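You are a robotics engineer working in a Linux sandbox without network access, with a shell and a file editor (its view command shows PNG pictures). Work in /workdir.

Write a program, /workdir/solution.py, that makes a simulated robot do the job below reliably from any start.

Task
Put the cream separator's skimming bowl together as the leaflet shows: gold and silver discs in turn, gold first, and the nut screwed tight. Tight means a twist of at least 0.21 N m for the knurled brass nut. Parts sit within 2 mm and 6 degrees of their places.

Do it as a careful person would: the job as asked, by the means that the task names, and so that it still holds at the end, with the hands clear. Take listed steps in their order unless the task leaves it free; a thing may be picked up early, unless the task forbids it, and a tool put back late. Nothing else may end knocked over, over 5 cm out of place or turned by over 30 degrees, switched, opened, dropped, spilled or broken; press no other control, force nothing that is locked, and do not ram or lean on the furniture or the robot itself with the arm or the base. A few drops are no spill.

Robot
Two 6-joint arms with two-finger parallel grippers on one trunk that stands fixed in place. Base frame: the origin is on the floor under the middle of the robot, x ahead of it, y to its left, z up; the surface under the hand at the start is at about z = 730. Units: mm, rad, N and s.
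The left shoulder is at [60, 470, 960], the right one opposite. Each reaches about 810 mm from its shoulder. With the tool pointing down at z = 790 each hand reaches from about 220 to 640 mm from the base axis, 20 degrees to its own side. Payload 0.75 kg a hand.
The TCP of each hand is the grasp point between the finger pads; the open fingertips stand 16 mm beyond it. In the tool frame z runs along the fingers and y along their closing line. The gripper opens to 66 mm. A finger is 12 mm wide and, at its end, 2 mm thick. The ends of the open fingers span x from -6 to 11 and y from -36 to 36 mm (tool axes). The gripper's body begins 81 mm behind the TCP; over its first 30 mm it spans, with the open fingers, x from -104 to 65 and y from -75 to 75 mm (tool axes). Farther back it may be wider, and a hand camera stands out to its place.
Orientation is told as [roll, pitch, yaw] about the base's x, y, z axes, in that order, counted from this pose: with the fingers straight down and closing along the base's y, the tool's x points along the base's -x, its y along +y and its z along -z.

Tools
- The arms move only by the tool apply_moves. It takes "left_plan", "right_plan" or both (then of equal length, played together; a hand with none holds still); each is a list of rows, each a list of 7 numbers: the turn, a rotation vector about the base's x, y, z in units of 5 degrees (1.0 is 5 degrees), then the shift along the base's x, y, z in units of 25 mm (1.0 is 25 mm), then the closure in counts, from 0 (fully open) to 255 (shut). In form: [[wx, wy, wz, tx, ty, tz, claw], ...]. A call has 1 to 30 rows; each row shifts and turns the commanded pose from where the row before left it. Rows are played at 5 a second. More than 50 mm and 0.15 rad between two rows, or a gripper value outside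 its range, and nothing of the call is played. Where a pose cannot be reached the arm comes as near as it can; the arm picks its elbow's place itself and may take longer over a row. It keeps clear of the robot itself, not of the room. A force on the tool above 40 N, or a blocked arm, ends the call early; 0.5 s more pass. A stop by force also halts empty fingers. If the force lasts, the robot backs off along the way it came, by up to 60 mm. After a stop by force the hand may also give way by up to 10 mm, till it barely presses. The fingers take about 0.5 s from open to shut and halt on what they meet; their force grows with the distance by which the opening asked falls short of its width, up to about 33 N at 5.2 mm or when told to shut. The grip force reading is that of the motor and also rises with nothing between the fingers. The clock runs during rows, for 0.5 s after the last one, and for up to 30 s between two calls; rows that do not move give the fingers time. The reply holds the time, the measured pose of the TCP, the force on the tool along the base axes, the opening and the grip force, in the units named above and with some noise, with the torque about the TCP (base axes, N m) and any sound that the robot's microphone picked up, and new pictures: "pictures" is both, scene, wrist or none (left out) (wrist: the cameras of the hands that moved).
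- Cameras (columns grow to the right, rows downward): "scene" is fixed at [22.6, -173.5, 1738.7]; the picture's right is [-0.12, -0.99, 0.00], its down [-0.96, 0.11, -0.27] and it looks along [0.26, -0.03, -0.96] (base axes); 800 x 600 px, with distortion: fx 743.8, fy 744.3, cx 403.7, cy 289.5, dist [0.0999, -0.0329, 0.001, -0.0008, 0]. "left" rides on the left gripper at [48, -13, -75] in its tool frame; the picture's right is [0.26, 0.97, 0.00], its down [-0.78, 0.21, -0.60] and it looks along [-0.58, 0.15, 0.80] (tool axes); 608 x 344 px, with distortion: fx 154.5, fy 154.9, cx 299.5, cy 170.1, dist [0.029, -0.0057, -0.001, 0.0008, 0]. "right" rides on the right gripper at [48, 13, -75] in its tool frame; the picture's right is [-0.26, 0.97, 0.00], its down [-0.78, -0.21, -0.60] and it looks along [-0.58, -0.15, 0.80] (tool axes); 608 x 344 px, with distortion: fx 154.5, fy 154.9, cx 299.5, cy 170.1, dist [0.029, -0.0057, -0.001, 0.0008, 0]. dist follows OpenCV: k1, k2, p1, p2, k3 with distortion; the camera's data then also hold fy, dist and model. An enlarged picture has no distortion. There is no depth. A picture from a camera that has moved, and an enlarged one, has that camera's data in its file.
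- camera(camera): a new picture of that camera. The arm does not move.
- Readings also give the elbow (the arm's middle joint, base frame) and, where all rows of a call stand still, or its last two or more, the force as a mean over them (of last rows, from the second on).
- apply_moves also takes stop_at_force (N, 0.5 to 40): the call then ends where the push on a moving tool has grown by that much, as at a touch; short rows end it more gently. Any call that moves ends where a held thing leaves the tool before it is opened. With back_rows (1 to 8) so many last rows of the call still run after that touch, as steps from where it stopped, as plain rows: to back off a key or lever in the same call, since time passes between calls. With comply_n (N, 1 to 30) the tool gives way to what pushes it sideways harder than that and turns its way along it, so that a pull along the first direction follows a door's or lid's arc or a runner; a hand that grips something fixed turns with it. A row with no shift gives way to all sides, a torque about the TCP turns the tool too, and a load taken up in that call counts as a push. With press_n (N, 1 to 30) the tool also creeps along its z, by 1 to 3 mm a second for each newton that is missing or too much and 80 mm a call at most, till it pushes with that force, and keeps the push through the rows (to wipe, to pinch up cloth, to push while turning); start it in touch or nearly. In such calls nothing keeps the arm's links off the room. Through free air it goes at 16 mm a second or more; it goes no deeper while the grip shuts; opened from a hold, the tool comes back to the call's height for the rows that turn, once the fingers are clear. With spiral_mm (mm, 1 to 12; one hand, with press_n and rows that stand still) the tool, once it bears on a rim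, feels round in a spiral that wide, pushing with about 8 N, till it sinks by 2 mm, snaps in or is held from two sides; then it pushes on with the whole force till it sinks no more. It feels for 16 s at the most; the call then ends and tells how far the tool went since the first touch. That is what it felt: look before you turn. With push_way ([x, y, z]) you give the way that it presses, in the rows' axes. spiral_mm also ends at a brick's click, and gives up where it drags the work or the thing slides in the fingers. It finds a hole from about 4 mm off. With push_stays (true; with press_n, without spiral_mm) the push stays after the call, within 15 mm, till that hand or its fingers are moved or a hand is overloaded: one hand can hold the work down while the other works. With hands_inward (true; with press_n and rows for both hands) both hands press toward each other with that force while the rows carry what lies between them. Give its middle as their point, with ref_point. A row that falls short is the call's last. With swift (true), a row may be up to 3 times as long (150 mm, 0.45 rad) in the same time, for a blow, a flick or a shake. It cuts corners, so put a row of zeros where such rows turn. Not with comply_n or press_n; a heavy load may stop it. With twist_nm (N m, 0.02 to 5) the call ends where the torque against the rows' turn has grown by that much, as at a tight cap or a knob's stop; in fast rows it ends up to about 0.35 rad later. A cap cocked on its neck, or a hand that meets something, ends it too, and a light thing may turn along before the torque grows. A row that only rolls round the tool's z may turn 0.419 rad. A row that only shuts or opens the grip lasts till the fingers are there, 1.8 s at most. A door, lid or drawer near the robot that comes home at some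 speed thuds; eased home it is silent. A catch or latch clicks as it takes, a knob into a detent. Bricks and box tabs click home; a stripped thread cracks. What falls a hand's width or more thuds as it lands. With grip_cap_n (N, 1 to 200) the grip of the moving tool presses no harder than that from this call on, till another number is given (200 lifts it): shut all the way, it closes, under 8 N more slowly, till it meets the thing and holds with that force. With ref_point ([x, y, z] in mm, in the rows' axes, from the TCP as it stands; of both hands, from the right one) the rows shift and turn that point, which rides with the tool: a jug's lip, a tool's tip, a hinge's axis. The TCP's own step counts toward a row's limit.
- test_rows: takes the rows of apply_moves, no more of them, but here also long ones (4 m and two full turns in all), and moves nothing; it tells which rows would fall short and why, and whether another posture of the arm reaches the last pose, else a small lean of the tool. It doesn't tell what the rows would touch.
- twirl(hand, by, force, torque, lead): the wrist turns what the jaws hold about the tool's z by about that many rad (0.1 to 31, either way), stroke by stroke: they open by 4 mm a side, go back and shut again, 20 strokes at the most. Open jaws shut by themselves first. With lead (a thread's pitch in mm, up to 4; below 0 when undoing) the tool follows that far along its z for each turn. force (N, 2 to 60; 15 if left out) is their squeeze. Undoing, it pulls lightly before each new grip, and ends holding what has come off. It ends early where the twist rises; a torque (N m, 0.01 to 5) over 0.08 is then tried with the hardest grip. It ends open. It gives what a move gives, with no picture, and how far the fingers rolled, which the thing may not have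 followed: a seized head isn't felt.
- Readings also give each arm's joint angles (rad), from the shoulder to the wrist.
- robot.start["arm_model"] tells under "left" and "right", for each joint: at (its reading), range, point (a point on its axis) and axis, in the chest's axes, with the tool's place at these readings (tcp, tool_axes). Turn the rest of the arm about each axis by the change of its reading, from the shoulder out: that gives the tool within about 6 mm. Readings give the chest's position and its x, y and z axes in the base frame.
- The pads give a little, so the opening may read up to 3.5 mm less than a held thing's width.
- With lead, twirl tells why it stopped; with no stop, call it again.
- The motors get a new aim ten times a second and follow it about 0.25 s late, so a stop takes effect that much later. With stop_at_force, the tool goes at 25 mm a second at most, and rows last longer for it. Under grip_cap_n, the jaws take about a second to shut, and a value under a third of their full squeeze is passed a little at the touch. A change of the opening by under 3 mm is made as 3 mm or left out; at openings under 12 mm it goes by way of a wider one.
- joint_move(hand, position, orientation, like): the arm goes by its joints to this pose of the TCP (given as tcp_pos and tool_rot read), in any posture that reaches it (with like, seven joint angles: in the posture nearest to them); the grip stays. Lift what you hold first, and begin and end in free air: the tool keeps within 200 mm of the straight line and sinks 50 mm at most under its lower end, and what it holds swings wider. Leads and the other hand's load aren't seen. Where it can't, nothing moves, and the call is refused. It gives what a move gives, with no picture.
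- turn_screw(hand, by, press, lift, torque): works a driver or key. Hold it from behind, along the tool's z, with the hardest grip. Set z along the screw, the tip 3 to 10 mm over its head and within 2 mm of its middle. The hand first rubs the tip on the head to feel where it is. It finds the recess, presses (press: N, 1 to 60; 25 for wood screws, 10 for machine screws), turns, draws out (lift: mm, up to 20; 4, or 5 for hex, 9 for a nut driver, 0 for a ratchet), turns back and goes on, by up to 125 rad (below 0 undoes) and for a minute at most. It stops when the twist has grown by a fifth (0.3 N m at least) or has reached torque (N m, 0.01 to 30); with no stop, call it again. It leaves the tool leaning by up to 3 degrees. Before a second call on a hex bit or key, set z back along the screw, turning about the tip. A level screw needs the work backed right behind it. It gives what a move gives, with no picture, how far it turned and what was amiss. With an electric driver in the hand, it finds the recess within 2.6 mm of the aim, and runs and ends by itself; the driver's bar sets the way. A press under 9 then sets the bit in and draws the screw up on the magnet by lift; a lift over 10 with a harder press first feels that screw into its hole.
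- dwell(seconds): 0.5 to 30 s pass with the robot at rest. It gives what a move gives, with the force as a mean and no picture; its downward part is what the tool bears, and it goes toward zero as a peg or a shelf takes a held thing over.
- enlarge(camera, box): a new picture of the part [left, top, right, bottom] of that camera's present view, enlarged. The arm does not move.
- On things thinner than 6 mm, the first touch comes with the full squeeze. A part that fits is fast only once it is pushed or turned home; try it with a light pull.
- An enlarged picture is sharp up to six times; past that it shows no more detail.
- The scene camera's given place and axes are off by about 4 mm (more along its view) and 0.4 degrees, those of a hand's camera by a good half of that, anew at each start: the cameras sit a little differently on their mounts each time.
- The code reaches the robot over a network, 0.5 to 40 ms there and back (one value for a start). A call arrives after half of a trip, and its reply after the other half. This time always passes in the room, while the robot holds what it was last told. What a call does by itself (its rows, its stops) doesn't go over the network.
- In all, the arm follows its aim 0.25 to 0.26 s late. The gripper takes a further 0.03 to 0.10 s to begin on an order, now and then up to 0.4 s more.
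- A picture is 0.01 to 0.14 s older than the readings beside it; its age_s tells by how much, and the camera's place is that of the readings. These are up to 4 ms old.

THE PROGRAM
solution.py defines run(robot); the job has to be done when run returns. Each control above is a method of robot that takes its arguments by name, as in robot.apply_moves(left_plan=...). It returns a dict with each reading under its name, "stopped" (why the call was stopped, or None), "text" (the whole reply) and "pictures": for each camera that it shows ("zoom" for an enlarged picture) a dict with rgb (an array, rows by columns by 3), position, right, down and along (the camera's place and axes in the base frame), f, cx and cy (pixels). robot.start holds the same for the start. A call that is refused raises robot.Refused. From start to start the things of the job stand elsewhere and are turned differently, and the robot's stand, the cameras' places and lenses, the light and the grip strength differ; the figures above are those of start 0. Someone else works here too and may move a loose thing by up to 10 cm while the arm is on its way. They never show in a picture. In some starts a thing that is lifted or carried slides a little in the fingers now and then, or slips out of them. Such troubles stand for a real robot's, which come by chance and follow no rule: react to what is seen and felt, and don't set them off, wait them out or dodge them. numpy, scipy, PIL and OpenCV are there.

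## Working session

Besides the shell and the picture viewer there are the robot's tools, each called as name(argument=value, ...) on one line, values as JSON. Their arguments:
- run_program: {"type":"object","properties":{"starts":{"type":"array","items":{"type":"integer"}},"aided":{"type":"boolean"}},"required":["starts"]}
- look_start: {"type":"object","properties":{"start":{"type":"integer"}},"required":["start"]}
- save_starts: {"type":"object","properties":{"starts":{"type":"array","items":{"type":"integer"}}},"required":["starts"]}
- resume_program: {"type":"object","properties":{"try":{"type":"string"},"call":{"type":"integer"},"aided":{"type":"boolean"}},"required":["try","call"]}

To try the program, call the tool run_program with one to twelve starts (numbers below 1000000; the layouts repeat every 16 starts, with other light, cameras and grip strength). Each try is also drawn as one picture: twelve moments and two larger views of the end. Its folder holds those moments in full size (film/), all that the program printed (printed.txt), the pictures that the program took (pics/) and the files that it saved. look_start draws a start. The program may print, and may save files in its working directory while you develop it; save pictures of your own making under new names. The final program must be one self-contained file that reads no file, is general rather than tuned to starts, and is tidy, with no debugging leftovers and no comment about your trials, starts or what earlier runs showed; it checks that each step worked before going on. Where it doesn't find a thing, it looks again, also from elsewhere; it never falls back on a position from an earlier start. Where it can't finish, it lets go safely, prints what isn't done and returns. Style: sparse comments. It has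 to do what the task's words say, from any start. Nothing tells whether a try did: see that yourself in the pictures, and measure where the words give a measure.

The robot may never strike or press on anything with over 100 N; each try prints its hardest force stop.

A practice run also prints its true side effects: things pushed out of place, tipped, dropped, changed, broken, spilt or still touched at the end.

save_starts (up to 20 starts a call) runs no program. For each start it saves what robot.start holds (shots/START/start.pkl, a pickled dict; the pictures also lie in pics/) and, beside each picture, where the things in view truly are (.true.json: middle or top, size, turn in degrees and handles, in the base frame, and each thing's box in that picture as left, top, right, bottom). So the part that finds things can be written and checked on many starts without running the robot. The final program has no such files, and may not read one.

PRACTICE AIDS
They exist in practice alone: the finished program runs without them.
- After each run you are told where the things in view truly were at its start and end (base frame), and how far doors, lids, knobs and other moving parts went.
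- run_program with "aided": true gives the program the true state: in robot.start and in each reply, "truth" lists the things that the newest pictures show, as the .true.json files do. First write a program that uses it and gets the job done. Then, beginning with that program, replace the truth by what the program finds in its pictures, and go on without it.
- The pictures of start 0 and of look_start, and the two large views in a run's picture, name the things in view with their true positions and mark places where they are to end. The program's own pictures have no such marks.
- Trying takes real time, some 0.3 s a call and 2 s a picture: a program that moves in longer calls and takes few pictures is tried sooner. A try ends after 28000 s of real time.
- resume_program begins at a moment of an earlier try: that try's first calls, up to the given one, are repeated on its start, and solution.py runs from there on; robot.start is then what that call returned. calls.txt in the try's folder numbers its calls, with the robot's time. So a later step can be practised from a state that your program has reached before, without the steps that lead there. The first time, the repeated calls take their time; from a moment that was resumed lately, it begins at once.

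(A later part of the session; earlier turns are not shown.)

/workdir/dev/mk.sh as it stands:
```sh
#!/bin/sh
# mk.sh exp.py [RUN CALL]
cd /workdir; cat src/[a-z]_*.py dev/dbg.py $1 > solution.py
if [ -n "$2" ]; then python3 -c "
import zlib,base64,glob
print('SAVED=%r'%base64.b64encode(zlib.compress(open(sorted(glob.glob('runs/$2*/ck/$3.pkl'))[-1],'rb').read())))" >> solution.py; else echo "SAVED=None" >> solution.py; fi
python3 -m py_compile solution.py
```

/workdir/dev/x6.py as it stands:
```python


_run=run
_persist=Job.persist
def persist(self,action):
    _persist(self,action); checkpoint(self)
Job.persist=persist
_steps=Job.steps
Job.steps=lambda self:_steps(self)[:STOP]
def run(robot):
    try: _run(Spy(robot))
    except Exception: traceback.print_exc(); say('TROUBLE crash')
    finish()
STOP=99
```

```bash
cd /workdir && cat src/f_bench.py
```

```text
# ---------------------------------------------------------------- the bench

DISCS = (['gold disc', 'silver disc'] * 5)[:9]
DISC_TILTS = np.array([0, 10, 18, 25, 32, 38]) * DEG


class Part:
    """A loose part. Its point `grip` is held at the tool's point `pinch`; `rests` are the ways it may lie."""

    def __init__(self, name, shape, grip=(0, 0, 0), pinch=(0, 0, 0), width=0.0, squeeze=0.0, rests=([np.eye(4)],)):
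        self.name, self.shape, self.width, self.squeeze, self.rests = name, shape, width, squeeze, rests
        self.grip, self.pinch = np.array(grip, float), np.array(pinch, float)
        self.group, self.height = alone(shape), shape.points[:, 2].max()
        self.mouth = {DISC: 14, CONE: 14, HOOD: 55}.get(shape, 0)
        self.W = self.origin = self.last = None  # its pose, where it was taken from, and the place where it went missing
        self.aloft = False  # whether it may have got onto the stack

    def lose(self, place):
        self.W, self.last = None, place

    def fits(self, width):
        """Whether fingers at this opening can be holding the part."""
        return max(1.5, self.width - 5) < width < self.width + 2.5

    def holds(self, least=0.0):
        """(cost, tool pose in the part's frame) for each way to hold it; a disc with at least this tilt."""
        if self.shape is RING:
            return [(0, pose(self.grip * [1, side, 1], rot(-side * 15 * DEG * X) @ DOWN) @ pose(-self.pinch)) for side in (1, -1)]
        tilts = DISC_TILTS[DISC_TILTS >= least] if self.shape is DISC else np.array([0, 10, -10, 20, -20, 28, -28]) * DEG
        if self.W[2, 2] < 0:
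            return [(8 * tilt, pose(self.grip, DOWN) @ hand((0, 0, 0), 0, tilt) @ pose(-self.pinch)) for tilt in tilts]
        flat = self.shape is DISC and self.W[2, 3] < 12  # then the fingertips only just touch what it lies on
        return [(abs(tilt) * (2 if self.shape is DISC else 8), hand(self.grip + flat * (1.2 + 4 * tilt) * Z, 0, tilt) @ pose(-self.pinch))
                for tilt in tilts]


def tipped(pivot, height, rise=0.0, pitch=0.052, most=0.52):
    """Poses of a thing that leans any way by up to `most` rad, with its point `pivot` at about this height."""
    turns = grid(*[np.arange(-most, most + 0.01, pitch)] * 2, 0)
    return [pose((height + rise * norm(turn)) * Z, rot(turn)) @ pose(-pivot * Z) for turn in turns if norm(turn) < most + 0.01]


def pegged(W):
    """Whether a disc at W sits properly on a peg."""
    return W is not None and abs(W[2, 3] - PEG_SEAT) < 7 and lean(W) < 10 * DEG


class Bench:
    """What stands where, in the frame of the holder, and the ways for the hands among it."""
    # Balls round the gripper in the tool frame: x, y, z, radius. The fingers' y counts from their opening.
    BODY = np.array([(0, 60, -97, 26), (0, -60, -97, 26), (0, 25, -105, 36), (0, -25, -105, 36), (50, 13, -88, 30),
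                     (50, -13, -88, 30), (60, 29, -72, 15), (60, -29, -72, 15), (66, 0, -72, 15), (-55, 0, -115, 36),
                     (-92, 0, -115, 50), (0, 0, -160, 48), (0, 0, -220, 48)], float)
    FINGERS = np.array([(3.5, 1, 12, 4), (3, 4, 2, 8), (2, 8, -12, 11), (3, 14, -42, 20), (3, 18, -68, 20)], float)
    HIGH = 165.0

    def __init__(self, robot):
        self.right, self.left = Arm(robot, 'right'), Arm(robot, 'left')
        self.foot = Part('foot', FOOT, (0, 0, 50), (3, 0, 8), 11.6, 33, ([np.eye(4)], [pose(8 * Z)], tipped(15, 14, 7)))
        self.ring = Part('ring', RING, (0, 31.7, 2), (3.5, 0, 13.5), 4.2, 12, ([pose(12 * Z)], [np.eye(4)]))
        self.tube = Part('feed tube', TUBE, (0, 0, 36), (3, 0, 8), 19.8, 25)
        self.cone = Part('top cone', CONE, (0, 0, 20.5), (3, 0, 11.5), 26, 9)
        self.hood = Part('hood', HOOD, (0, 0, 60), (3, 0, 11.5), 36, 33)
        self.nut = Part('nut', NUT, (0, 0, 7.5), (0, 0, 12), 30, 33)
        self.loose = [self.foot, self.ring, self.tube, self.cone, self.hood, self.nut]
        flipped = [T @ pose(14.3 * Z, DOWN) for T in tipped(0, 4, 14, 0.075, 0.3)]
        rests = [pose(PEG_SEAT * Z)], [pose(4 * Z)], flipped, tipped(0, 7, 27, 0.075, 0.75)
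        self.discs, self.pegs = [Part(name, DISC, (0, 0, 0.8), (3.5, 0, 12.5), 56, 22, rests) for name in DISCS], []
        self.corner = np.array([105, -270, 0.0])  # the leaflet's near right one; it is given a wide berth until seen

    def posts(self, skip):
        """Upright cylinders round what stands on the bench: x, y, top, radius."""
        posts = [(0, 0, HOLDER_TOP, 45), (50, -135, 20, 42)]
        posts += [(*peg.W[:2, 3], *size) for peg in self.pegs if peg.W is not None for size in ((PEG_TOP - 3, 13), (6, 42))]
        for part in self.loose + self.discs:
            if part.W is not None and part not in skip:
                for r0, z0, r1, z1 in part.shape.frusta:
                    for k in (0, 0.5):
                        radius = max(r0 + k * (r1 - r0), r0 + (k + 0.5) * (r1 - r0))
                        posts.append((*apply(part.W, (0, 0, z0 + (k + 0.5) * (z1 - z0))), radius))
        return np.array(posts)

    def room(self, tool, width=Arm.OPEN, skip=()):
        """The gap between the gripper and the nearest thing."""
        finger = self.FINGERS + [0, width / 2, 0, 0]
        balls = np.vstack([self.BODY, finger, finger * [1, -1, 1, 1]])
        x, y, z = apply(tool, balls[:, :3]).T
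        leaflet = np.max([(self.corner[0] + 0.53 * z - x) / 1.13, self.corner[1] - y, z - 270], 0) - 4
        posts = self.posts(skip)
        beside = np.hypot(x - posts[:, :1], y - posts[:, 1:2]) - posts[:, 3:]
        above = z - posts[:, 2:3]
        gaps = np.where((beside > 0) & (above > 0), np.hypot(beside, above), np.maximum(beside, above))
        gaps = np.minimum(gaps.min(0), leaflet) - balls[:, 3]
        return min(gaps.min(), (z - balls[:, 3])[:len(self.BODY)].min() - 10)

    def choose(self, arm, options, width=Arm.OPEN, skip=()):
        """The cheapest of (cost, tool poses, ...) that is in reach, with a penalty for little room."""
        best, chosen = np.inf, None
        for option in sorted(options, key=lambda option: option[0]):
            cost, poses = option[:2]
            if cost >= best:
                break
            gap = min(self.room(T, width, skip) for T in poses)
            cost += 0.25 * max(0, 14 - gap) + 2 * max(0, 4 - gap)
            cost += 3 * sum(any(apart(T, bad, 80) < 45 for T in poses) for bad in arm.mishaps)
            cost += 0.03 * max(0, 210 - min(norm((T[:3, 3] - arm.shoulder)[:2]) for T in poses))
            if cost < best and gap > -3 and all(arm.posture(T) is not None for T in poses):
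                best, chosen = cost, option
        if chosen is None:
            raise NoWay('the %s hand finds no way there' % arm.side)
        return chosen

    def lookout(self, arm, place, distance, yaw=None, tilt=15 * DEG):
        """Goes to where the camera has a free view of the place, as near to this yaw and tilt as can be."""
        yaw, options = arm.bearing(place) if yaw is None else yaw, []
        for more_yaw, more_tilt in itertools.product(np.arange(-90, 91, 15) * DEG, np.arange(-30, 41, 10) * DEG):
            T = hand((0, 0, 0), yaw + more_yaw, tilt + more_tilt)
            T[:3, 3] = place - T[:3, :3] @ (arm.eye[:3, 3] + distance * unit(np.array([-0.12, 0, 1])))
            T[2, 3] = max(T[2, 3], self.HIGH - 15)
            options.append((abs(more_yaw) + 1.5 * abs(more_tilt), [T]))
        arm.travel(self.choose(arm, options)[1][0], self.HIGH)

    def park(self, arm):
        bearing = 0.3 if arm is self.left else -0.1
        out = 300 * np.array([np.cos(bearing), -np.sin(bearing), 0])
        goal = hand((*(arm.shoulder + out)[:2], 250), -bearing)
        if norm(goal[:3, 3] - arm.tool[:3, 3]) > 20:
            arm.travel(goal, self.HIGH + 20)

    # ---- the holder

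    def spot_holder(self, arm, middle):
        """Looks for the blue holder round this place, and makes it the arm's origin."""
        if arm.eye is arm.mount:
            arm.aim_camera()
        view = arm.view(middle + grid([-110, 110], [-150, 150], 0), 0)
        cells = middle + grid(np.arange(-200, 200, 3.0), np.arange(-260, 260, 3.0), 0)
        points = apply(inv(view.camera), cells[:, None] + grid([-18, 18], [-18, 18], HOLDER_TOP))
        seen = view.within(view.project(points)).all(1)
        colours = np.log(view.colours(points[seen]) + 8)
        blue = colours[..., 2] - colours[..., 0]
        blue = np.sort(blue - np.median(blue), 1)[:, 1]
        cells = cells[seen][np.argsort(-blue)[:min(900, (blue > 0.12).sum())]]
        if len(cells):
            poses = np.array([standing(*cell, yaw) for cell in cells for yaw in np.arange(-30, 31, 5) * DEG])
            W = poses[np.argmax(view.scan(HOLDER, inv(view.camera) @ poses, 3))]
            fit = arm.find(alone(HOLDER), W, [5, 5, 12, 0.06, 0.06, 0.06], 12)
            if fit.match > 0.5:
                arm.adopt(fit.W)
                arm.learn(fit)
                return True
        return False

    def calibrate_right(self):
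        arm = self.right
        for x, y in (380, -180), (330, -330), (330, -50), (430, -250):
            arm.travel(arm.base @ hand((x, y, TABLE + 250)), 250)
            if self.spot_holder(arm, apply(arm.base, (x + 40, y, TABLE))):
                self.left.adopt(self.left.base @ standing(*arm.state[8:]))
                return self.calibrate(arm, [(210, -40, 0), (210, 40, 20), (210, 0, -15), (230, -20, 35), (200, 10, 0)])
        raise Trouble('the holder was not found')

    def calibrate_left(self):
        arm = self.left
        for yaw in 0, 15, -15:
            self.lookout(arm, 12 * Z, 320, arm.bearing(np.zeros(3)) + yaw * DEG, 35 * DEG)
            if self.spot_holder(arm, np.zeros(3)):
                return self.calibrate(arm, [(300, -30, 35), (300, 30, 35), (350, 0, 45), (300, 0, 25)])
        raise Trouble('the left camera cannot find the holder')

    def calibrate(self, arm, views):
        """Looks at the holder from several sides."""
        good = 0
        for distance, yaw, tilt in views:
            self.lookout(arm, 12 * Z, distance, arm.bearing(np.zeros(3)) + yaw * DEG, tilt * DEG)
            if arm.eye is arm.mount:
                arm.aim_camera()
            fit = arm.find(alone(HOLDER), np.eye(4), arm.spread(), 8)
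            if fit.match > 0.5:
                arm.learn(fit)
                good += 1
        if good < 2:
            raise Trouble('the %s camera cannot make out the holder' % arm.side)

    # ---- the parts

    def find_leaflet(self):
        arm, cells = self.right, grid(np.arange(70, 170, 1.5), np.arange(-330, -90, 1.5), 0)
        for yaw in 15, 35, 0:
            self.lookout(arm, np.array([140, -210, 15.0]), 330, yaw * DEG, 20 * DEG)
            view = arm.view(grid([70, 220], [-330, -60], 0), 0)
            scores = view.scan(LEAFLET_CORNER, inv(view.camera) @ places(cells))
            say('LEAFLET', cells[np.argmax(scores)], scores.max(), scores[norm(cells - cells[np.argmax(scores)]) > 15].max())
            if scores.max() > 0.63:
                self.corner = cells[np.argmax(scores)]
                return

    def sightings(self, view, shape, rests, count=5):
        """Fits of a shape that rests in one of these ways somewhere in the view, the best first."""
        xs, ys = np.arange(-260, 330, 3.0), np.arange(-560, 460, 3.0)
        cells, back, many = grid(xs, ys, 0), inv(view.camera), len(rests) > 9
        view.blinds = view.blinds[:2] + [(LEAFLET, back @ pose(self.corner))]
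        inside = np.flatnonzero(view.free(apply(back, cells + 12 * Z)))
        best = np.zeros((len(ys), len(xs)))
        for rest in rests[::7 if many else 1]:
            scores = view.scan(shape, back @ places(cells[inside]) @ rest, 3 if many else 2)
            best.flat[inside] = np.maximum(best.flat[inside], scores)
        peaks = np.flatnonzero((best == cv2.dilate(best, np.ones((9, 9)))) & (best > 0.12))
        near, fits = np.arange(-3, 4) * (2.0 if many else 1.0), []
        for k in peaks[np.argsort(-best.flat[peaks])][:count]:
            poses = back @ (places(cells[k] + grid(near, near, 0))[:, None] @ np.array(rests)).reshape(-1, 4, 4)
            tip = 0.04 if many else 0.015
            fit = view.locate(alone(shape), poses[np.argmax(view.scan(shape, poses))], [1.5, 1.5, 2.5, tip, tip, 0.01], 2)
            fit.W, fit.view = view.camera @ fit.M, view
            fit.match *= min(1, view.share(shape, fit.M) / 0.75) * (abs(unit(inv(fit.M)[:3, 3])[2]) > 0.3)  # edge-on it is like any line
            fits.append(fit)
        return sorted(fits, key=lambda fit: -fit.match)

    def scout(self, arm, spots, wanted):
        """Looks at these places in turn until the wanted parts are found. Those not found are left without a pose."""
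        seen, found = [], {}
        others = [np.zeros(2)] + [part.W[:2, 3] for part in self.loose + self.discs if part.W is not None and part not in wanted]
        for count, spot in enumerate(spots):
            spot = np.array([*spot[:2], 15.0])
            try:
                self.lookout(arm, spot, 330, 0.0 if arm is self.right else None, 20 * DEG)
            except NoWay:
                continue
            view = arm.view(spot + grid([-115, 110], [-140, 140], 0), 0)
            for part in {part.shape: part for part in wanted}.values():
                for rests in part.rests:
                    if any(other.shape is part.shape and found.get(other, UNSEEN).match < 0.7 for other in wanted):
                        fits = self.sightings(view, part.shape, rests, 12 if part.shape is DISC else 5)
                        seen += [(colour_name(part, fit), fit) for fit in fits if fit.match > (0.55 if part.shape is DISC else 0.42)]
            taken, found = list(others), {}
            for name, fit in sorted(seen, key=lambda item: -item[1].match):
                part = next((part for part in wanted if part.name == name and part not in found), None)
                if part and norm(taken - fit.W[:2, 3]).min() > 36:
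                    taken.append(fit.W[:2, 3])
                    found[part] = fit
            if all(found.get(part, UNSEEN).match > (0.7 if count < 3 else 0.55) for part in wanted):
                break
        for part in wanted:
            part.W = found[part].W if part in found else None
        say('SCOUT', arm.side, count + 1, *['%s %s %.2f;' % (p.name[:4], np.r_[f.W[:3, 3], lean(f.W) / DEG].round().astype(int), f.match) for p, f in found.items()])


def circle(radius, z):
    a = np.linspace(0, 2 * np.pi, 48, endpoint=False)
    return np.c_[radius * np.cos(a), radius * np.sin(a), 0 * a + z]


def colour_name(part, fit):
    """What the fitted thing is, going by its colour too."""
    if part.shape is RING:
        red, green, _ = fit.view.colour(apply(fit.M, circle(31.7, 3)))
        return part.name if red > 1.5 * green else None
    if part.shape is DISC:
        red, _, blue = fit.view.colour(apply(fit.M, circle(21, 8))) + 10
        return 'gold disc' if red > 1.7 * blue else 'silver disc'
    return part.name
```

```bash
cd /workdir && cat src/g_job.py
```

```text
# ---------------------------------------------------------------- handling

class Seat:
    """Something upright that parts are put on."""

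    def __init__(self, group, W, top):
        self.group, self.W, self.top = group, W, top

    def shapes(self):
        return [(shape, self.W @ T) for shape, T in self.group if shape is not HOLDER]

    def look(self, arm):
        fit = arm.find(self.group, self.W, [1.5, 1.5, 1.0, 0.005, 0.005, 0.005], 3)
        if fit.match > 0.45 and fit.count > 40:
            self.W = shifted(self.W, (fit.W[:3, 3] - self.W[:3, 3]) * [1, 1, 0])


class Hands(Bench):
    """Taking parts up and putting them down."""
    TILES = [(100, -60), (-110, -60), (-110, -310), (100, -310), (0, -190), (0, -420), (200, -330), (-190, -190), (-60, 70)]
    BOARD = [(-40, 200), (-40, 110), (-40, 290), (-120, 200), (40, 200), (-40, 380)]
    CARRY, HEADROOM = 80.0, 35.0

    def __init__(self, robot):
        super().__init__(robot)
        self.stack = Seat(alone(HOLDER), np.eye(4), HOLDER_TOP)

    def rise(self, arm):
        arm.glide(shifted(arm.tool, max(0, self.HIGH - 15 - arm.tool[2, 3]) * Z), leeway=60)

    def seek(self, arm, part):
        """Looks for a part round where it last was, then all over the bench."""
        self.scout(arm, ([] if part.last is None else [part.last]) + self.TILES, [part])
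        if part.W is None:
            raise Trouble('the %s was not found' % part.name)

    def sight(self, arm, part, spread):
        """Looks at a resting part from where the hand is. It keeps its heading, and is level unless it clearly leans."""
        tip = 0.03 if lean(part.W) > 4 * DEG else 0.015
        spread = [spread, spread, spread if part is self.ring else min(spread, 2.5), tip, tip, 0.01]
        fit = arm.find(part.group, part.W, spread, 4, behind=self.stack.shapes()[:1] if part.aloft else ())
        if fit.match < 0.5 or colour_name(part, fit) != part.name:
            return None
        turn = rot(swing(part.W[:3, 2], fit.W[:3, 2] if lean(fit.W) > 4 * DEG else Z)) @ part.W[:3, :3]
        part.W = pose(apply(fit.W, part.grip * Z) - turn @ (part.grip * Z), turn)
        return fit

    # ---- taking up

    def plan_grasp(self, arm, part, yaws, least):
        """Chooses how to take the part; turns its frame to suit and gives the tool's pose in it and the way back."""
        options, back = [], pose((0, 0, part.grip[2] - part.height - 25))
        for yaw, (cost, G) in itertools.product(yaws, part.holds(least)):
            W = part.W @ standing(0, 0, 0, yaw)
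            T = W @ G
            cost += 0.6 * wrap(heading(-T[:3, 0]) - arm.bearing(T[:3, 3])) ** 2 + 8 * abs(T[2, 1])
            options.append((cost, [T, T @ back, shifted(T, 70 * Z)], W, G))
        skip = [part] + ([self.foot] if norm(part.W[:2, 3]) < 20 else [])
        _, _, part.W, G = self.choose(arm, options, 16 if part is self.ring else arm.OPEN, skip)
        return G, back

    def overhangs(self, view):
        """The ring's turns at which it is free of its rest where the fingers take it."""
        W, yaws = self.ring.W, np.arange(0, np.pi, 3 * DEG)
        if not 6 < W[2, 3] < 18:
            return TURNS
        near = np.arange(-3, 3.1, 1.5)
        poses = places(grid(near, near, 0))[:, None] @ np.array([standing(0, 0, 0, yaw) for yaw in yaws])
        scores = view.scan(RING_REST, inv(view.camera) @ W @ poses.reshape(-1, 4, 4))
        return yaws[np.argmax(scores) % len(yaws)] + np.array([0, -12, 12, 180, 168, 192]) * DEG

    def reach_for(self, arm, part, least):
        """Brings the open fingers round the part, looking on the way. False if it is not where it was."""
        G, back = self.plan_grasp(arm, part, TURNS, least)
        T, height = part.W @ G, max(self.HIGH - 25, (part.W @ G @ back)[2, 3])
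        high = T @ pose((0, 0, (height - T[2, 3]) / T[2, 2]))
        arm.claw = 0.0
        arm.travel(high if arm.posture(high) is not None else shifted(T @ back, (height - (T @ back)[2, 3]) * Z), self.HIGH - 15)
        fit = self.sight(arm, part, 6)
        if not fit:
            return False
        G, back = self.plan_grasp(arm, part, self.overhangs(fit.view) if part is self.ring else TURNS, least)
        if part is self.ring:
            arm.claw = 255 * (1 - 16 / arm.OPEN)
        return self.close_in(arm, part, G, back)

    def close_in(self, arm, part, G, back):
        """The last stretch to the tool's pose G on the part."""
        arm.travel(part.W @ G @ back, 0)
        if not self.sight(arm, part, 2.5):
            return False
        near, nearer = G @ pose(-11 * Z), G @ pose(-4 * Z)
        arm.glide(part.W @ G @ back @ pose(8 * Z), part.W @ near, pace=12, rest=2)
        if not self.sight(arm, part, 1.2):
            return False
        arm.steer(part.W @ near, part.W @ nearer, part.pinch, 1)
        arm.steer(part.W @ nearer, part.W @ G, part.pinch)
        arm.settle(part.W @ G, part.pinch, 1.8)
        say('AT', part.name, apply(inv(arm.tool), apply(part.W @ G, part.pinch)) - part.pinch)
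        return True

    def feel_load(self, arm):
        """Measures how the load sits in the fingers. True if it has slid or swung."""
        part = arm.load
        pinch, spread = pose(part.pinch), [1.5, 1.0, 1.5, 0.07 if part is self.ring else 0.025, 0.05, 0.015]
        sits, back = inv(pinch) @ arm.held, inv(arm.eye) @ pinch
        view = arm.view_of(part.group, arm.tool @ arm.held, 10)
        fit = view.locate([(part.shape, sits)], back, spread, 4)
        if fit.match < 0.7:
            slides = places(grid(np.arange(-6, 7, 1.5), np.arange(-4, part.height - part.grip[2] + 3, 1.5), 0)[:, [0, 2, 1]])
            rolls = np.arange(-30, 31, 3) if part is self.ring else np.arange(-8, 9, 4)
            swings = np.array([pose(turn=rot(turn)) for turn in grid(rolls, np.arange(-45, 46, 2.5), 0) * DEG])
            poses = back @ (swings[:, None] @ slides).reshape(-1, 4, 4)
            for k in np.argsort(-view.scan(part.shape, poses @ sits))[:12:4]:
                other = view.locate([(part.shape, sits)], poses[k], spread, 2)
                fit = other if other.match > fit.match + 0.08 else fit
        if fit.match < 0.4:
            raise Trouble('the %s cannot be made out in the fingers' % part.name)
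        change, arm.held = inv(back) @ fit.M, arm.eye @ fit.M @ sits
        tool = inv(arm.held)
        if part is self.ring and -tool[:2, 2] @ unit(apply(tool, part.pinch)[:2]) < 0.11:
            raise Trouble('the ring has swung so that a finger would meet the spindle')
        return norm(change[:3, 3]) > 4 or lean(change) > 4 * DEG

    def grasp(self, arm, part):
        """Shuts the fingers on the part. False if they miss it."""
        arm.open(0, grip_cap_n=part.squeeze)
        say('GRIP', part.name, arm.width, arm.reply[arm.side + '_gripper_force'])
        if part.fits(arm.width):
            held = inv(arm.tool) @ part.W
            aside = min(apply(held, part.grip * [(1, 1, 1), (1, -1, 1)])[:, 1], key=abs)
            arm.load, arm.held = part, shifted(held, -aside * Y)
        return arm.load is part

    def pick(self, arm, part, least=0.0):
        for _ in range(4):
            if part.W is None:
                self.seek(arm, part)
            if not self.reach_for(arm, part, least):
                self.rise(arm)
                part.lose(part.W[:3, 3])
                continue
            if self.grasp(arm, part):
                start = arm.tool
                if norm(part.W[:2, 3]) > 20:
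                    part.origin, arm.taken = part.W, start
                part.W, part.last, part.aloft = None, None, False
                arm.glide(shifted(start, 4 * Z), pace=2, trust=0)
                arm.steer(shifted(start, 4 * Z), shifted(start, 30 * Z), part.pinch, 1, 7)
                self.feel_load(arm)
                say('HELD', fmt(arm.held), arm.tool[:3, 3] - start[:3, 3])
                return
            say('NOTE', 'empty grip', part.name, arm.width)
            arm.mishaps.append(arm.tool)
            self.withdraw(arm, part.width + 12)
        raise Trouble('the %s could not be picked up' % part.name)

    def turn_over(self, giver, taker, disc, tilt):
        """One hand holds an upside-down disc out sideways, and the other takes it from its top side."""
        self.pick(giver, disc)
        place = *((giver.shoulder + taker.shoulder)[:2] / 2 + (300, 0)), 290
        W = hand(place, heading(giver.shoulder - taker.shoulder), 90 * DEG) @ pose(turn=DOWN)
        turns = [standing(0, 0, 0, turn) for turn in (90 * DEG, -90 * DEG)]
        _, (goal,), turn = self.choose(giver, [(0, [W @ turn @ inv(giver.held)], turn) for turn in turns])
        giver.travel(goal, place[2])
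        self.feel_load(giver)
        disc.W, G = giver.tool @ giver.held @ inv(turn), hand(disc.grip, 0, tilt) @ pose(-disc.pinch)
        try:
            taker.open()
            taker.travel(disc.W @ G @ pose(-100 * Z), place[2])
            if not (self.sight(taker, disc, 8) and self.close_in(taker, disc, G, pose(-40 * Z)) and self.grasp(taker, disc)):
                raise Trouble('the %s cannot be handed over' % disc.name)
        finally:
            arm = giver if taker.load else taker
            arm.load = disc.W = None
            arm.open()
            arm.glide(arm.tool @ pose(-80 * Z), pace=10, leeway=20)
            self.park(arm)
        self.feel_load(taker)
        say('HELD', fmt(taker.held))

    # ---- putting down

    def plan_drop(self, arm, place, heights, yaws):
        """The heading in which the load goes best over this place."""
        options = []
        for yaw in yaws:
            poses = [standing(*place, z, yaw) @ inv(arm.held) for z in heights]
            options.append((0.6 * wrap(heading(-poses[0][:3, 0]) - arm.bearing(poses[0][:3, 3])) ** 2, poses, yaw))
        return self.choose(arm, options, arm.load.width + 8, [self.foot])[2]

    def carry(self, arm, place, heights, yaws):
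        """Brings the load upright over the place, to the first of these heights, and gives its heading."""
        for _ in range(3):
            yaw = self.plan_drop(arm, place, heights, yaws)
            goal = standing(*place, heights[0], yaw) @ inv(arm.held)
            arm.travel(goal, goal[2, 3])
            if not self.feel_load(arm):
                return yaw
            say('NOTE', 'moved in the fingers', fmt(arm.held))
        raise Trouble('the %s keeps sliding in the fingers' % arm.load.name)

    def sink(self, arm, at, heights, slack, gain=0.7, pace=5):
        """Steers the load down through these heights. False as soon as it is held up by more than the slack."""
        mouth = apply(arm.held, arm.load.mouth * Z)
        for high, low in zip(heights, heights[1:]):
            arm.steer(at(high), at(low), mouth, gain, pace, trust=0)
            if (arm.tool @ arm.held)[2, 3] > low + slack:
                return False
        return True

    def lower(self, arm, seat, neck, end, yaws=TURNS):
        """Threads the load onto a seat whose tight part begins at the height neck, and lowers it to the height end."""
        part, place = arm.load, seat.W[:2, 3]
        entry = neck - part.mouth
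        clear, inside = max(seat.top + 12, entry + 28), max(end, entry - 6)
        way = max(seat.top + self.HEADROOM, self.CARRY), end
        drop = clear - 15 - max(entry, end)
        stops = max(entry, end) + 3 + drop * np.linspace(1, 0, max(3, int(drop / 13)) + 1) ** 1.3

        def at(z):
            return standing(*place, z, yaw) @ inv(arm.held)

        yaw = self.carry(arm, place, way, yaws)
        for attempt in range(8):
            arm.glide(at(clear), pace=7)
            if self.feel_load(arm):
                say('NOTE', 'moved in the fingers', fmt(arm.held))
                yaw = self.carry(arm, place, way, yaws)
                continue
            seat.look(arm)
            place = seat.W[:2, 3] + min(attempt // 2, 2) * 0.6 * np.array([np.cos(2.4 * attempt), np.sin(2.4 * attempt)])
            arm.glide(at(clear), at(stops[0]), pace=4)
            free = self.sink(arm, at, stops[:2], 7, 1) and self.sink(arm, at, stops[1:], 7)
            say('HOVER', part.name, fmt(arm.tool @ arm.held), place, free)
            if free and self.sink(arm, at, [stops[-1], inside], 3.5 if end > entry else min(3.5, entry - inside - 1.2), 0.6, 2):
                break
            say('NOTE', 'held up', part.name, (arm.tool @ arm.held)[2, 3] - inside, fmt(arm.tool @ arm.held), arm.reply[arm.side + '_contact_force'])
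        else:
            arm.glide(at(clear), pace=7)
            raise Trouble('the %s does not go on' % part.name)
        say('INSIDE', (arm.tool @ arm.held)[2, 3] - inside, part.name, fmt(arm.tool @ arm.held), arm.reply[arm.side + '_contact_force'])
        self.sink(arm, at, np.linspace(inside, end, int(np.ceil((inside - end) / 24)) + 1), 8, 0.5)
        say('END', (arm.tool @ arm.held)[2, 3] - end, part.name, fmt(arm.tool @ arm.held), arm.reply[arm.side + '_contact_force'])

    def withdraw(self, arm, width):
        """Opens the fingers to this width, draws them out, and opens them fully once they are clear."""
        arm.open(min(arm.OPEN, width))
        if arm.tool[2, 3] < self.HIGH - 20:
            arm.glide(arm.tool @ pose(-20 * Z), pace=7, rest=0, leeway=20, trust=0)
            self.rise(arm)
        if arm.claw:
            arm.open()

    def shed_ring(self, arm):
        """The rubber ring may cling to the inner finger. It is then twisted off against the boss, or pressed off on its rest."""
        ring, start = self.ring, arm.tool
        inward = np.sign(arm.held[1, 3]) * 4.5 * Y
        grip, held = apply(start, ring.pinch), shifted(arm.held, inward)
        along = np.cross(Z, unit(grip - ring.W[:3, 3]))
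        arm.open(ring.width + 9)
        for twist in np.array([13, -13, 18, -18, 0]) * DEG:
            fit = arm.find(ring.group, arm.tool @ held, [1, 1, 1.5, 0.05, 0.05, 0.01], 4)
            say('CLING', fit.match, fmt(fit.W), fmt(arm.tool @ held))
            if fit.match < 0.45 or colour_name(ring, fit) is None or ring.aloft and fit.W[2, 3] < RING_SEAT + 6:
                return
            if not twist:
                raise Trouble('the ring clings to a finger')
            say('NOTE', 'the ring clings')
            if ring.aloft:
                turns = np.eye(3), rot(-8 * DEG * along), rot(twist * Z) @ rot(-8 * DEG * along)
                way = [pose(grip, turn) @ pose(-grip) @ start @ pose(-inward) for turn in turns]
            else:
                way = [start @ pose(6 * Z)]
            for before, after in zip([start] + way, way + [start]):
                arm.steer(before, after, ring.pinch, 0.6, 1.5, trust=0)
                say('  way', fmt(arm.tool @ held), arm.reply[arm.side + '_contact_force'])

    def let_go(self, arm):
        part, arm.load = arm.load, None
        part.W = arm.tool @ arm.held
        part.aloft = norm(part.W[:2, 3]) < 20
        if part is self.ring:
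            self.shed_ring(arm)
        self.withdraw(arm, part.width + (9 if part is self.ring else 12))

    def put_back(self, arm):
        """Sets the load down where it came from, upright if the hand can hold it so there."""
        W = arm.load.origin
        goal = pose(W[:3, 3], rot(swing(W[:3, 2], Z)) @ W[:3, :3]) @ inv(arm.held)
        if arm.posture(goal) is None or arm.posture(shifted(goal, 35 * Z)) is None:
            goal = shifted(arm.taken, W[:3, 3] - (arm.taken @ arm.held)[:3, 3])

        def at(z):
            return shifted(goal, (z - W[2, 3]) * Z)

        heights = W[2, 3] + np.array([35, 24, 15, 8, 3, -2])
        arm.travel(at(heights[0]), 0 if norm((arm.tool - goal)[:2, 3]) < 30 else at(self.stack.top + self.HEADROOM + 20)[2, 3])
        arm.settle(at(heights[0]), arm.load.pinch, 2)
        self.sink(arm, at, heights, 5)
        self.let_go(arm)

    def free_hand(self, arm):
        """After a mishap: empties the hand and lifts it clear."""
        for _ in range(2):
            if arm.load and arm.load.fits(arm.width):
                with contextlib.suppress(Trouble):
                    return self.put_back(arm)
        if arm.load:
            part, arm.load, place = arm.load, None, (arm.tool @ arm.held)[:3, 3]
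            part.lose(place)
            part.aloft = norm(place[:2]) < 40
        self.withdraw(arm, max(arm.width + 9, 13))
```

```bash
cd /workdir && cat src/h_job.py src/i_run.py
```

```text
# ---------------------------------------------------------------- the job

class Job(Hands):
    SNUG, TIGHT, FIRM = 0.15, 0.245, 0.29  # N m; tight is 0.21 and a margin for the reading
    SWING = 2.0  # of the wrist to either side, rad

    def find_loose(self):
        self.park(self.left)
        self.calibrate_right()
        self.find_leaflet()
        self.scout(self.right, self.TILES, self.loose)
        self.park(self.right)

    def find_discs(self):
        discs = [disc for disc in self.discs if not disc.aloft]
        spots = [disc.last for disc in discs if disc.last is not None]
        for disc in discs:
            disc.last = None
        self.park(self.right)
        self.scout(self.left, self.BOARD, discs)
        self.park(self.left)
        missing = [disc for disc in discs if disc.W is None]
        if missing:
            self.scout(self.right, spots + self.TILES, missing)
        for W in filter(pegged, [disc.W for disc in discs]):
            if all(norm((peg.W - W)[:2, 3]) > 30 for peg in self.pegs if peg.W is not None):
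                self.pegs.append(Part('peg', PEG))
                self.pegs[-1].W = standing(*W[:2, 3], 0)

    def seek(self, arm, part):
        if part.shape is not DISC:
            return super().seek(arm, part)
        part.aloft = False
        self.scout(arm, [part.last], [part])
        if part.W is None or norm(part.W[:2, 3] - part.last[:2]) > 15:
            part.lose(part.last)
            raise Trouble('the %s is not where it was' % part.name)
        part.last = None

    def read_spigot(self):
        """Shows the foot to the left camera from below, and turns its frame to the square spigot."""
        right, left, show = self.right, self.left, np.array([-50, 40, 225.0])
        yaw = self.carry(right, show[:2], [show[2]], TURNS)
        bearing = left.bearing(show)
        T = hand((0, 0, 0), bearing, 38 * DEG)
        left.travel(shifted(T, show - rot(bearing * Z) @ (210, 0, 68) - T[:3, :3] @ left.eye[:3, 3]), self.HIGH)
        turns, scores = np.arange(0, 90) * DEG, 0
        for more in 0, 30, -30, 15, -15, 45, -45:
            T = standing(*show, yaw + more * DEG) @ inv(right.held)
            if right.posture(T) is None:
                continue
            right.glide(T, rest=2, leeway=20)
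            W = right.tool @ right.held
            view = left.view(apply(W, np.vstack([circle(36, 0), circle(36, 30)])), 8)
            fit = left.find(self.foot.group, W, [4, 4, 4, 0.03, 0.03, 0.001], 6, view, [(SPIGOT, W)])
            if fit.match > 0.45:
                scores = scores + view.scan(SPIGOT, fit.M @ np.array([standing(0, 0, 0, turn) for turn in turns]), 2)
                best = turns[np.argmax(scores)]
                rival = scores[np.abs(wrap(turns - best, np.pi / 2)) > 9 * DEG].max()
                say('SPIGOT', best / DEG, scores.max(), rival)
                if more and scores.max() - rival > 0.4:
                    self.park(left)
                    right.held, self.foot.origin = (T @ standing(0, 0, 0, best) for T in (right.held, self.foot.origin))
                    return
        raise Trouble('the spigot cannot be made out')

    # ---- the stack

    def seated(self, part, level):
        """Looks whether the part sits on the stack at this level, and if so counts it in. Else it notes where it hangs."""
        arm, stack = self.right, self.stack
        W, below = standing(*stack.W[:2, 3], level), stack.shapes()
        for turn in None, 45 * DEG, -45 * DEG:
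            if turn or norm(arm.tool[:2, 3]) > 80:
                self.lookout(arm, level * Z, 190, arm.bearing(W[:3, 3]) + (turn or 0))
            view = arm.view(np.vstack([HOLDER.points, apply(W, part.shape.points), [(0, 0, SPINDLE_TOP + 15)]]), 3)
            base = arm.find(alone(HOLDER), np.eye(4), arm.spread(), 2, view, below + [(part.shape, W)])
            if base.match > 0.55:
                arm.learn(base)
            view.camera = arm.camera
            fit = arm.find(part.group, W, [1.2, 1.2, 2.5, 0.03, 0.03, 0.01], 4, view, below[:1])
            say('SEATED', part.name, level, fit.match, fmt(fit.W))
            near = norm(fit.W[:2, 3] - W[:2, 3]) < 3 and abs(fit.W[2, 3] - level - 1) < (2.2 if part.shape is DISC else 3.5)
            if near and fit.match > 0.55 and lean(fit.W) < 4 * DEG and colour_name(part, fit) == part.name:
                break
        else:
            part.W, part.last = self.hanging(part, level, view), W[:3, 3]
            say('NOTE', 'not seated', part.name, fit.match, fmt(fit.W), part.W is not None and fmt(part.W))
            return False
        part.W, part.last, part.aloft = None, None, False
        if part is self.foot:
            stack = self.stack = Seat([], standing(*fit.W[:2, 3], 0), SPINDLE_TOP)
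            part.W = shifted(stack.W, level * Z)
        stack.group = stack.group + [(part.shape, pose(level * Z))]
        return True

    def hanging(self, part, level, view):
        """The pose of a part that is caught askew or too high on the stack, or None."""
        arm, near = self.right, np.arange(-3, 4) * (3.0 if part is self.ring else 1.5)
        heights = np.arange(level, level + 16 if part in (self.foot, self.ring) else SPINDLE_TOP + 3, 2.0)
        spots = places(np.vstack([grid(near, near, z) for z in heights]) + self.stack.W[:3, 3])
        poses = (spots[:, None] @ np.array(tipped(part.mouth, part.mouth, 0, 0.104))).reshape(-1, 4, 4)
        W = poses[np.argmax(view.scan(part.shape, inv(view.camera) @ poses, 3))]
        fit = arm.find(part.group, W, [1.5, 1.5, 2, 0.05, 0.05, 0.01], 6, view, self.stack.shapes()[:1])
        return fit.W if fit.match > 0.55 and colour_name(part, fit) == part.name else None

    def add(self, part, neck, level, gap=0.0):
        """Puts a part on the stack; the fingers let go of it this gap above its level."""
        arm = self.right
        if part.aloft and self.seated(part, level):
            return
        self.pick(arm, part)
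        if part is self.foot:
            self.read_spigot()
        self.lower(arm, self.stack, neck, level + gap, TURNS[::6] if part is self.foot else TURNS)
        self.let_go(arm)
        if not self.seated(part, level):
            raise Trouble('the %s does not sit right' % part.name)

    # ---- the discs

    def effort(self, arm, thing):
        """How far the hand has to tilt to hold a disc on this peg or where it is; infinite if it cannot."""
        W = thing.W
        if thing.shape is DISC and W is not None and not pegged(W):
            with contextlib.suppress(NoWay):
                self.plan_grasp(arm, thing, TURNS, 0)
                return 0.0
        elif W is not None:
            for tilt in DISC_TILTS[:4 if arm is self.right else 6]:
                T = hand((*W[:2, 3], PEG_SEAT + 12), arm.bearing(W[:3, 3]), tilt)
                if arm.posture(T) is not None and arm.posture(shifted(T, 70 * Z)) is not None:
                    return tilt
        return np.inf

    def both_efforts(self, thing):
        return self.effort(self.left, thing) + self.effort(self.right, thing)

    def pass_on(self, disc):
        """Moves a disc, the right way up, to a free peg that both hands reach. False if there is none."""
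        flipped, others = disc.W[2, 2] < 0, [other.W for other in self.discs if other.W is not None and other is not disc]
        arm, other = (self.right, self.left) if flipped and self.effort(self.right, disc) == np.inf else (self.left, self.right)
        self.park(other)
        for _ in range(2):
            free = [peg for peg in self.pegs if peg.W is None or all(norm((W - peg.W)[:2, 3]) > 56 for W in others)]
            peg = min(free, key=self.both_efforts, default=None)
            if peg is None or self.both_efforts(peg) == np.inf:
                return False
            tilt, bearing = max(self.effort(arm, peg), 0 if flipped else self.effort(arm, disc)), arm.bearing(peg.W[:3, 3])
            arm.travel(hand((*peg.W[:2, 3], PEG_SEAT + 82), bearing, tilt), self.HIGH - 15)
            if norm((disc.W - peg.W)[:2, 3]) < 40 or self.sight(arm, peg, 5):
                break
            say('NOTE', 'peg not seen')
            self.scout(arm, self.BOARD, free)
        else:
            return False
        floor, W = peg.W[2, 3], standing(*peg.W[:2, 3], peg.W[2, 3] + PEG_SEAT, bearing)
        if flipped:
            self.park(arm)
            self.turn_over(other, arm, disc, tilt)
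            disc.origin, arm.taken = W, W @ inv(arm.held)
        else:
            self.pick(arm, disc, tilt)
        self.lower(arm, Seat(peg.group, peg.W, floor + PEG_TOP), floor + PEG_TOP, floor + PEG_SEAT - 0.5)
        self.let_go(arm)
        disc.W = W
        if arm is self.right:
            self.park(arm)
        return True

    def ready(self, disc):
        """Whether the right hand can put the disc on the stack from where it is."""
        return self.effort(self.right, disc) < np.inf and disc.W[2, 2] > 0

    def awkward_discs(self):
        return [disc for disc in self.discs
                if not self.ready(disc) and min(self.effort(self.left, disc), self.effort(self.right, disc)) < np.inf]

    def next_disc(self, name):
        """A disc of this kind for the right hand: a fallen one first, else one that frees a peg for both hands."""
        if any(disc.last is not None for disc in self.discs):
            self.find_discs()
        for attempt in range(3):
            near = [disc for disc in self.discs if disc.name == name and self.ready(disc)]
            if near:
                return min(near, key=lambda disc: (pegged(disc.W), self.both_efforts(disc)))
            if attempt or all(disc.name != name for disc in self.awkward_discs()):
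                self.find_discs()
            for disc in sorted(self.awkward_discs(), key=lambda disc: disc.name != name):
                if not self.pass_on(disc):
                    break
            self.park(self.left)
        raise Trouble('no %s is within reach' % name)

    def add_disc(self, name, level):
        disc = next((disc for disc in self.discs if disc.aloft), None) or self.next_disc(name)
        self.add(disc, TUBE_TOP, level, 4)
        self.discs.remove(disc)

    # ---- the nut

    def nut_level(self):
        """How high the nut stands on the spindle; infinite if it is not seen there."""
        arm, place = self.right, self.stack.W[:2, 3]
        poses = np.array([standing(*place, z) for z in np.arange(NUT_SEAT - 3, SPINDLE_TOP + 4, 0.5)])
        view = arm.view(np.vstack([apply(W, NUT.points) for W in poses[[0, -1]]]), 4)
        W = poses[np.argmax(view.scan(NUT, inv(view.camera) @ poses))]
        fit = arm.find(self.nut.group, W, [0.8, 0.8, 1.5, 0.02, 0.02, 0.01], 4, view)
        say('TW level', fit.match, fmt(fit.W))
        if fit.match > 0.42 and norm(fit.W[:2, 3] - place) < 3:
            self.nut.W = standing(*fit.W[:3, 3])
            return fit.W[2, 3]
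        self.nut.lose(self.stack.W[:3, 3])
        return np.inf

    def grip_nut(self):
        """Opens, winds the wrist back and grips the nut anew. Gives its level and the wrist's idle torque."""
        arm, nut = self.right, self.nut

        def centre(within):
            goal = hand(apply(nut.W, nut.grip), heading(-arm.tool[:3, 0])) @ pose(-nut.pinch)
            if norm(goal[:3, 3] - arm.tool[:3, 3]) > 15:
                arm.glide(goal, pace=5)
            arm.settle(goal, nut.pinch, within)

        arm.open(nut.width + 14)
        arm.roll(-self.SWING - 0.1 - arm.q[5])
        centre(3)
        level = self.nut_level()
        if level > SPINDLE_TOP:
            raise Trouble('the nut is not on its thread')
        centre(0.8)
        arm.roll(0.1, rest=2)
        idle = arm.twist()
        arm.open(0, grip_cap_n=nut.squeeze)
        if not nut.fits(arm.width):
            raise Trouble('the fingers miss the nut')
        return level, idle

    def stroke(self, pace, idle):
        """Turns the nut as far as the wrist goes, at pace rad a row. False if it gets snug before."""
        arm = self.right
        for by in np.diff(np.r_[np.arange(arm.q[5], self.SWING - 0.05, 28.9 * pace), self.SWING]):
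            if not arm.roll(by, pace, twist_nm=self.SNUG) or arm.twist() - idle > 0.11:
                return False
        return True

    def tighten(self, idle):
        """Turns on in small steps until the twist is firm or the fingers begin to slip. Gives the greatest twist."""
        arm, start, twists, most = self.right, self.right.tool, [0.0], 0.0
        while len(twists) < 25 and arm.roll(0.015, rest=3):
            twists.append(arm.twist() - idle)
            most = max(most, np.mean(twists[-2:]))
            say('TIGHTEN %.2f lag %.3f q %.3f' % (twists[-1], arm.aim[5] - arm.q[5], arm.q[5]), arm.tool[:3, 3])
            if most > self.FIRM or twists[-1] < most - 0.12 or norm((arm.tool - start)[:2, 3]) > 1.5:
                break
        return most

    def screw_nut(self):
        arm, nut, free, idles = self.right, self.nut, True, []
        above = hand((*self.stack.W[:2, 3], self.HIGH - 15), arm.bearing(self.stack.W[:3, 3]))
        if nut.aloft:
            arm.travel(above, self.HIGH - 15)
        if not nut.aloft or self.nut_level() > SPINDLE_TOP:
            self.pick(arm, nut)
            self.lower(arm, self.stack, SPINDLE_TOP + 1, NUT_START - 2)
            nut.W, nut.aloft, arm.load = standing(*self.stack.W[:2, 3], NUT_START), True, None
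            if arm.tool[2, 2] < -0.995:
                free = arm.roll(2.7 - arm.q[5], twist_nm=self.SNUG)
            else:  # a tilted hand cannot turn it
                self.withdraw(arm, nut.width + 14)
                arm.travel(above, self.HIGH - 15)
        for _ in range(24):
            level, idle = self.grip_nut()
            idles.append(idle)
            near = level < NUT_SEAT + 2.7
            if near and not free:
                twist = self.tighten(np.mean(idles))
                say('TW tighten', twist, np.mean(idles))
                if twist > self.TIGHT:
                    return self.withdraw(arm, nut.width + 14)
                if twist > self.SNUG:
                    continue
            elif not free:
                arm.roll(-0.8)  # it may be cocked on the thread
            free = self.stroke(0.03 if near else 0.14, np.mean(idles))
            say('TW stroke', level, idle, free, arm.q[5], arm.twist(), arm.tool[:3, 3])
        raise Trouble('the nut does not get tight')

    # ---- the whole

    def persist(self, action):
        """Tries an action several times, with the hands freed in between."""
        for tries_left in range(5, -1, -1):
            try:
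                return action()
            except Trouble as trouble:
                say('NOTE', type(trouble).__name__, trouble, *[fmt(a.tool @ a.held) for a in (self.left, self.right) if a.load])
                if not tries_left:
                    raise
                self.clear_away(self.left)
                with contextlib.suppress(Trouble):
                    self.free_hand(self.right)

    def clear_away(self, arm):
        for action in self.free_hand, self.park:
            with contextlib.suppress(Trouble):
                action(arm)

    def steps(self):
        """The leaflet's steps in their order: (name, action)."""
        steps = [('finding the parts', self.find_loose), ('finding the holder from the left', self.calibrate_left),
                 ('finding the discs', self.find_discs), ('foot', lambda: self.add(self.foot, HOLDER_TOP, FOOT_SEAT)),
                 ('ring', lambda: self.add(self.ring, BOSS_TOP, RING_SEAT, 10)),
                 ('feed tube', lambda: self.add(self.tube, SPINDLE_TOP, BOSS_TOP))]
        for k, name in enumerate(DISCS):
            level = BOSS_TOP + (k + 1) * DISC_PITCH
            steps.append(('%s %d' % (name, k // 2 + 1), lambda name=name, level=level: self.add_disc(name, level)))
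        return steps + [('top cone', lambda: self.add(self.cone, TUBE_TOP, BOSS_TOP + 10 * DISC_PITCH)),
                        ('hood', lambda: self.add(self.hood, SPINDLE_TOP, HOOD_SEAT)),
                        ('nut', self.screw_nut)]


def run(robot):
    job = Job(robot)
    steps = job.steps()
    try:
        while steps:
            say('STEP', steps[0][0])
            job.persist(steps[0][1])
            steps.pop(0)
        print('The bowl is assembled and the nut is tight.')
    except Trouble as trouble:
        print('Stopped because %s. Not done: %s.' % (trouble, ', '.join(name for name, _ in steps)))
    job.clear_away(job.right)
    job.clear_away(job.left)
```

```bash
cd /workdir && cp -r src dev/src_ctx7a && dev/mk.sh dev/x6.py && tail -3 solution.py
```

```text
    finish()
STOP=99
SAVED=None
```

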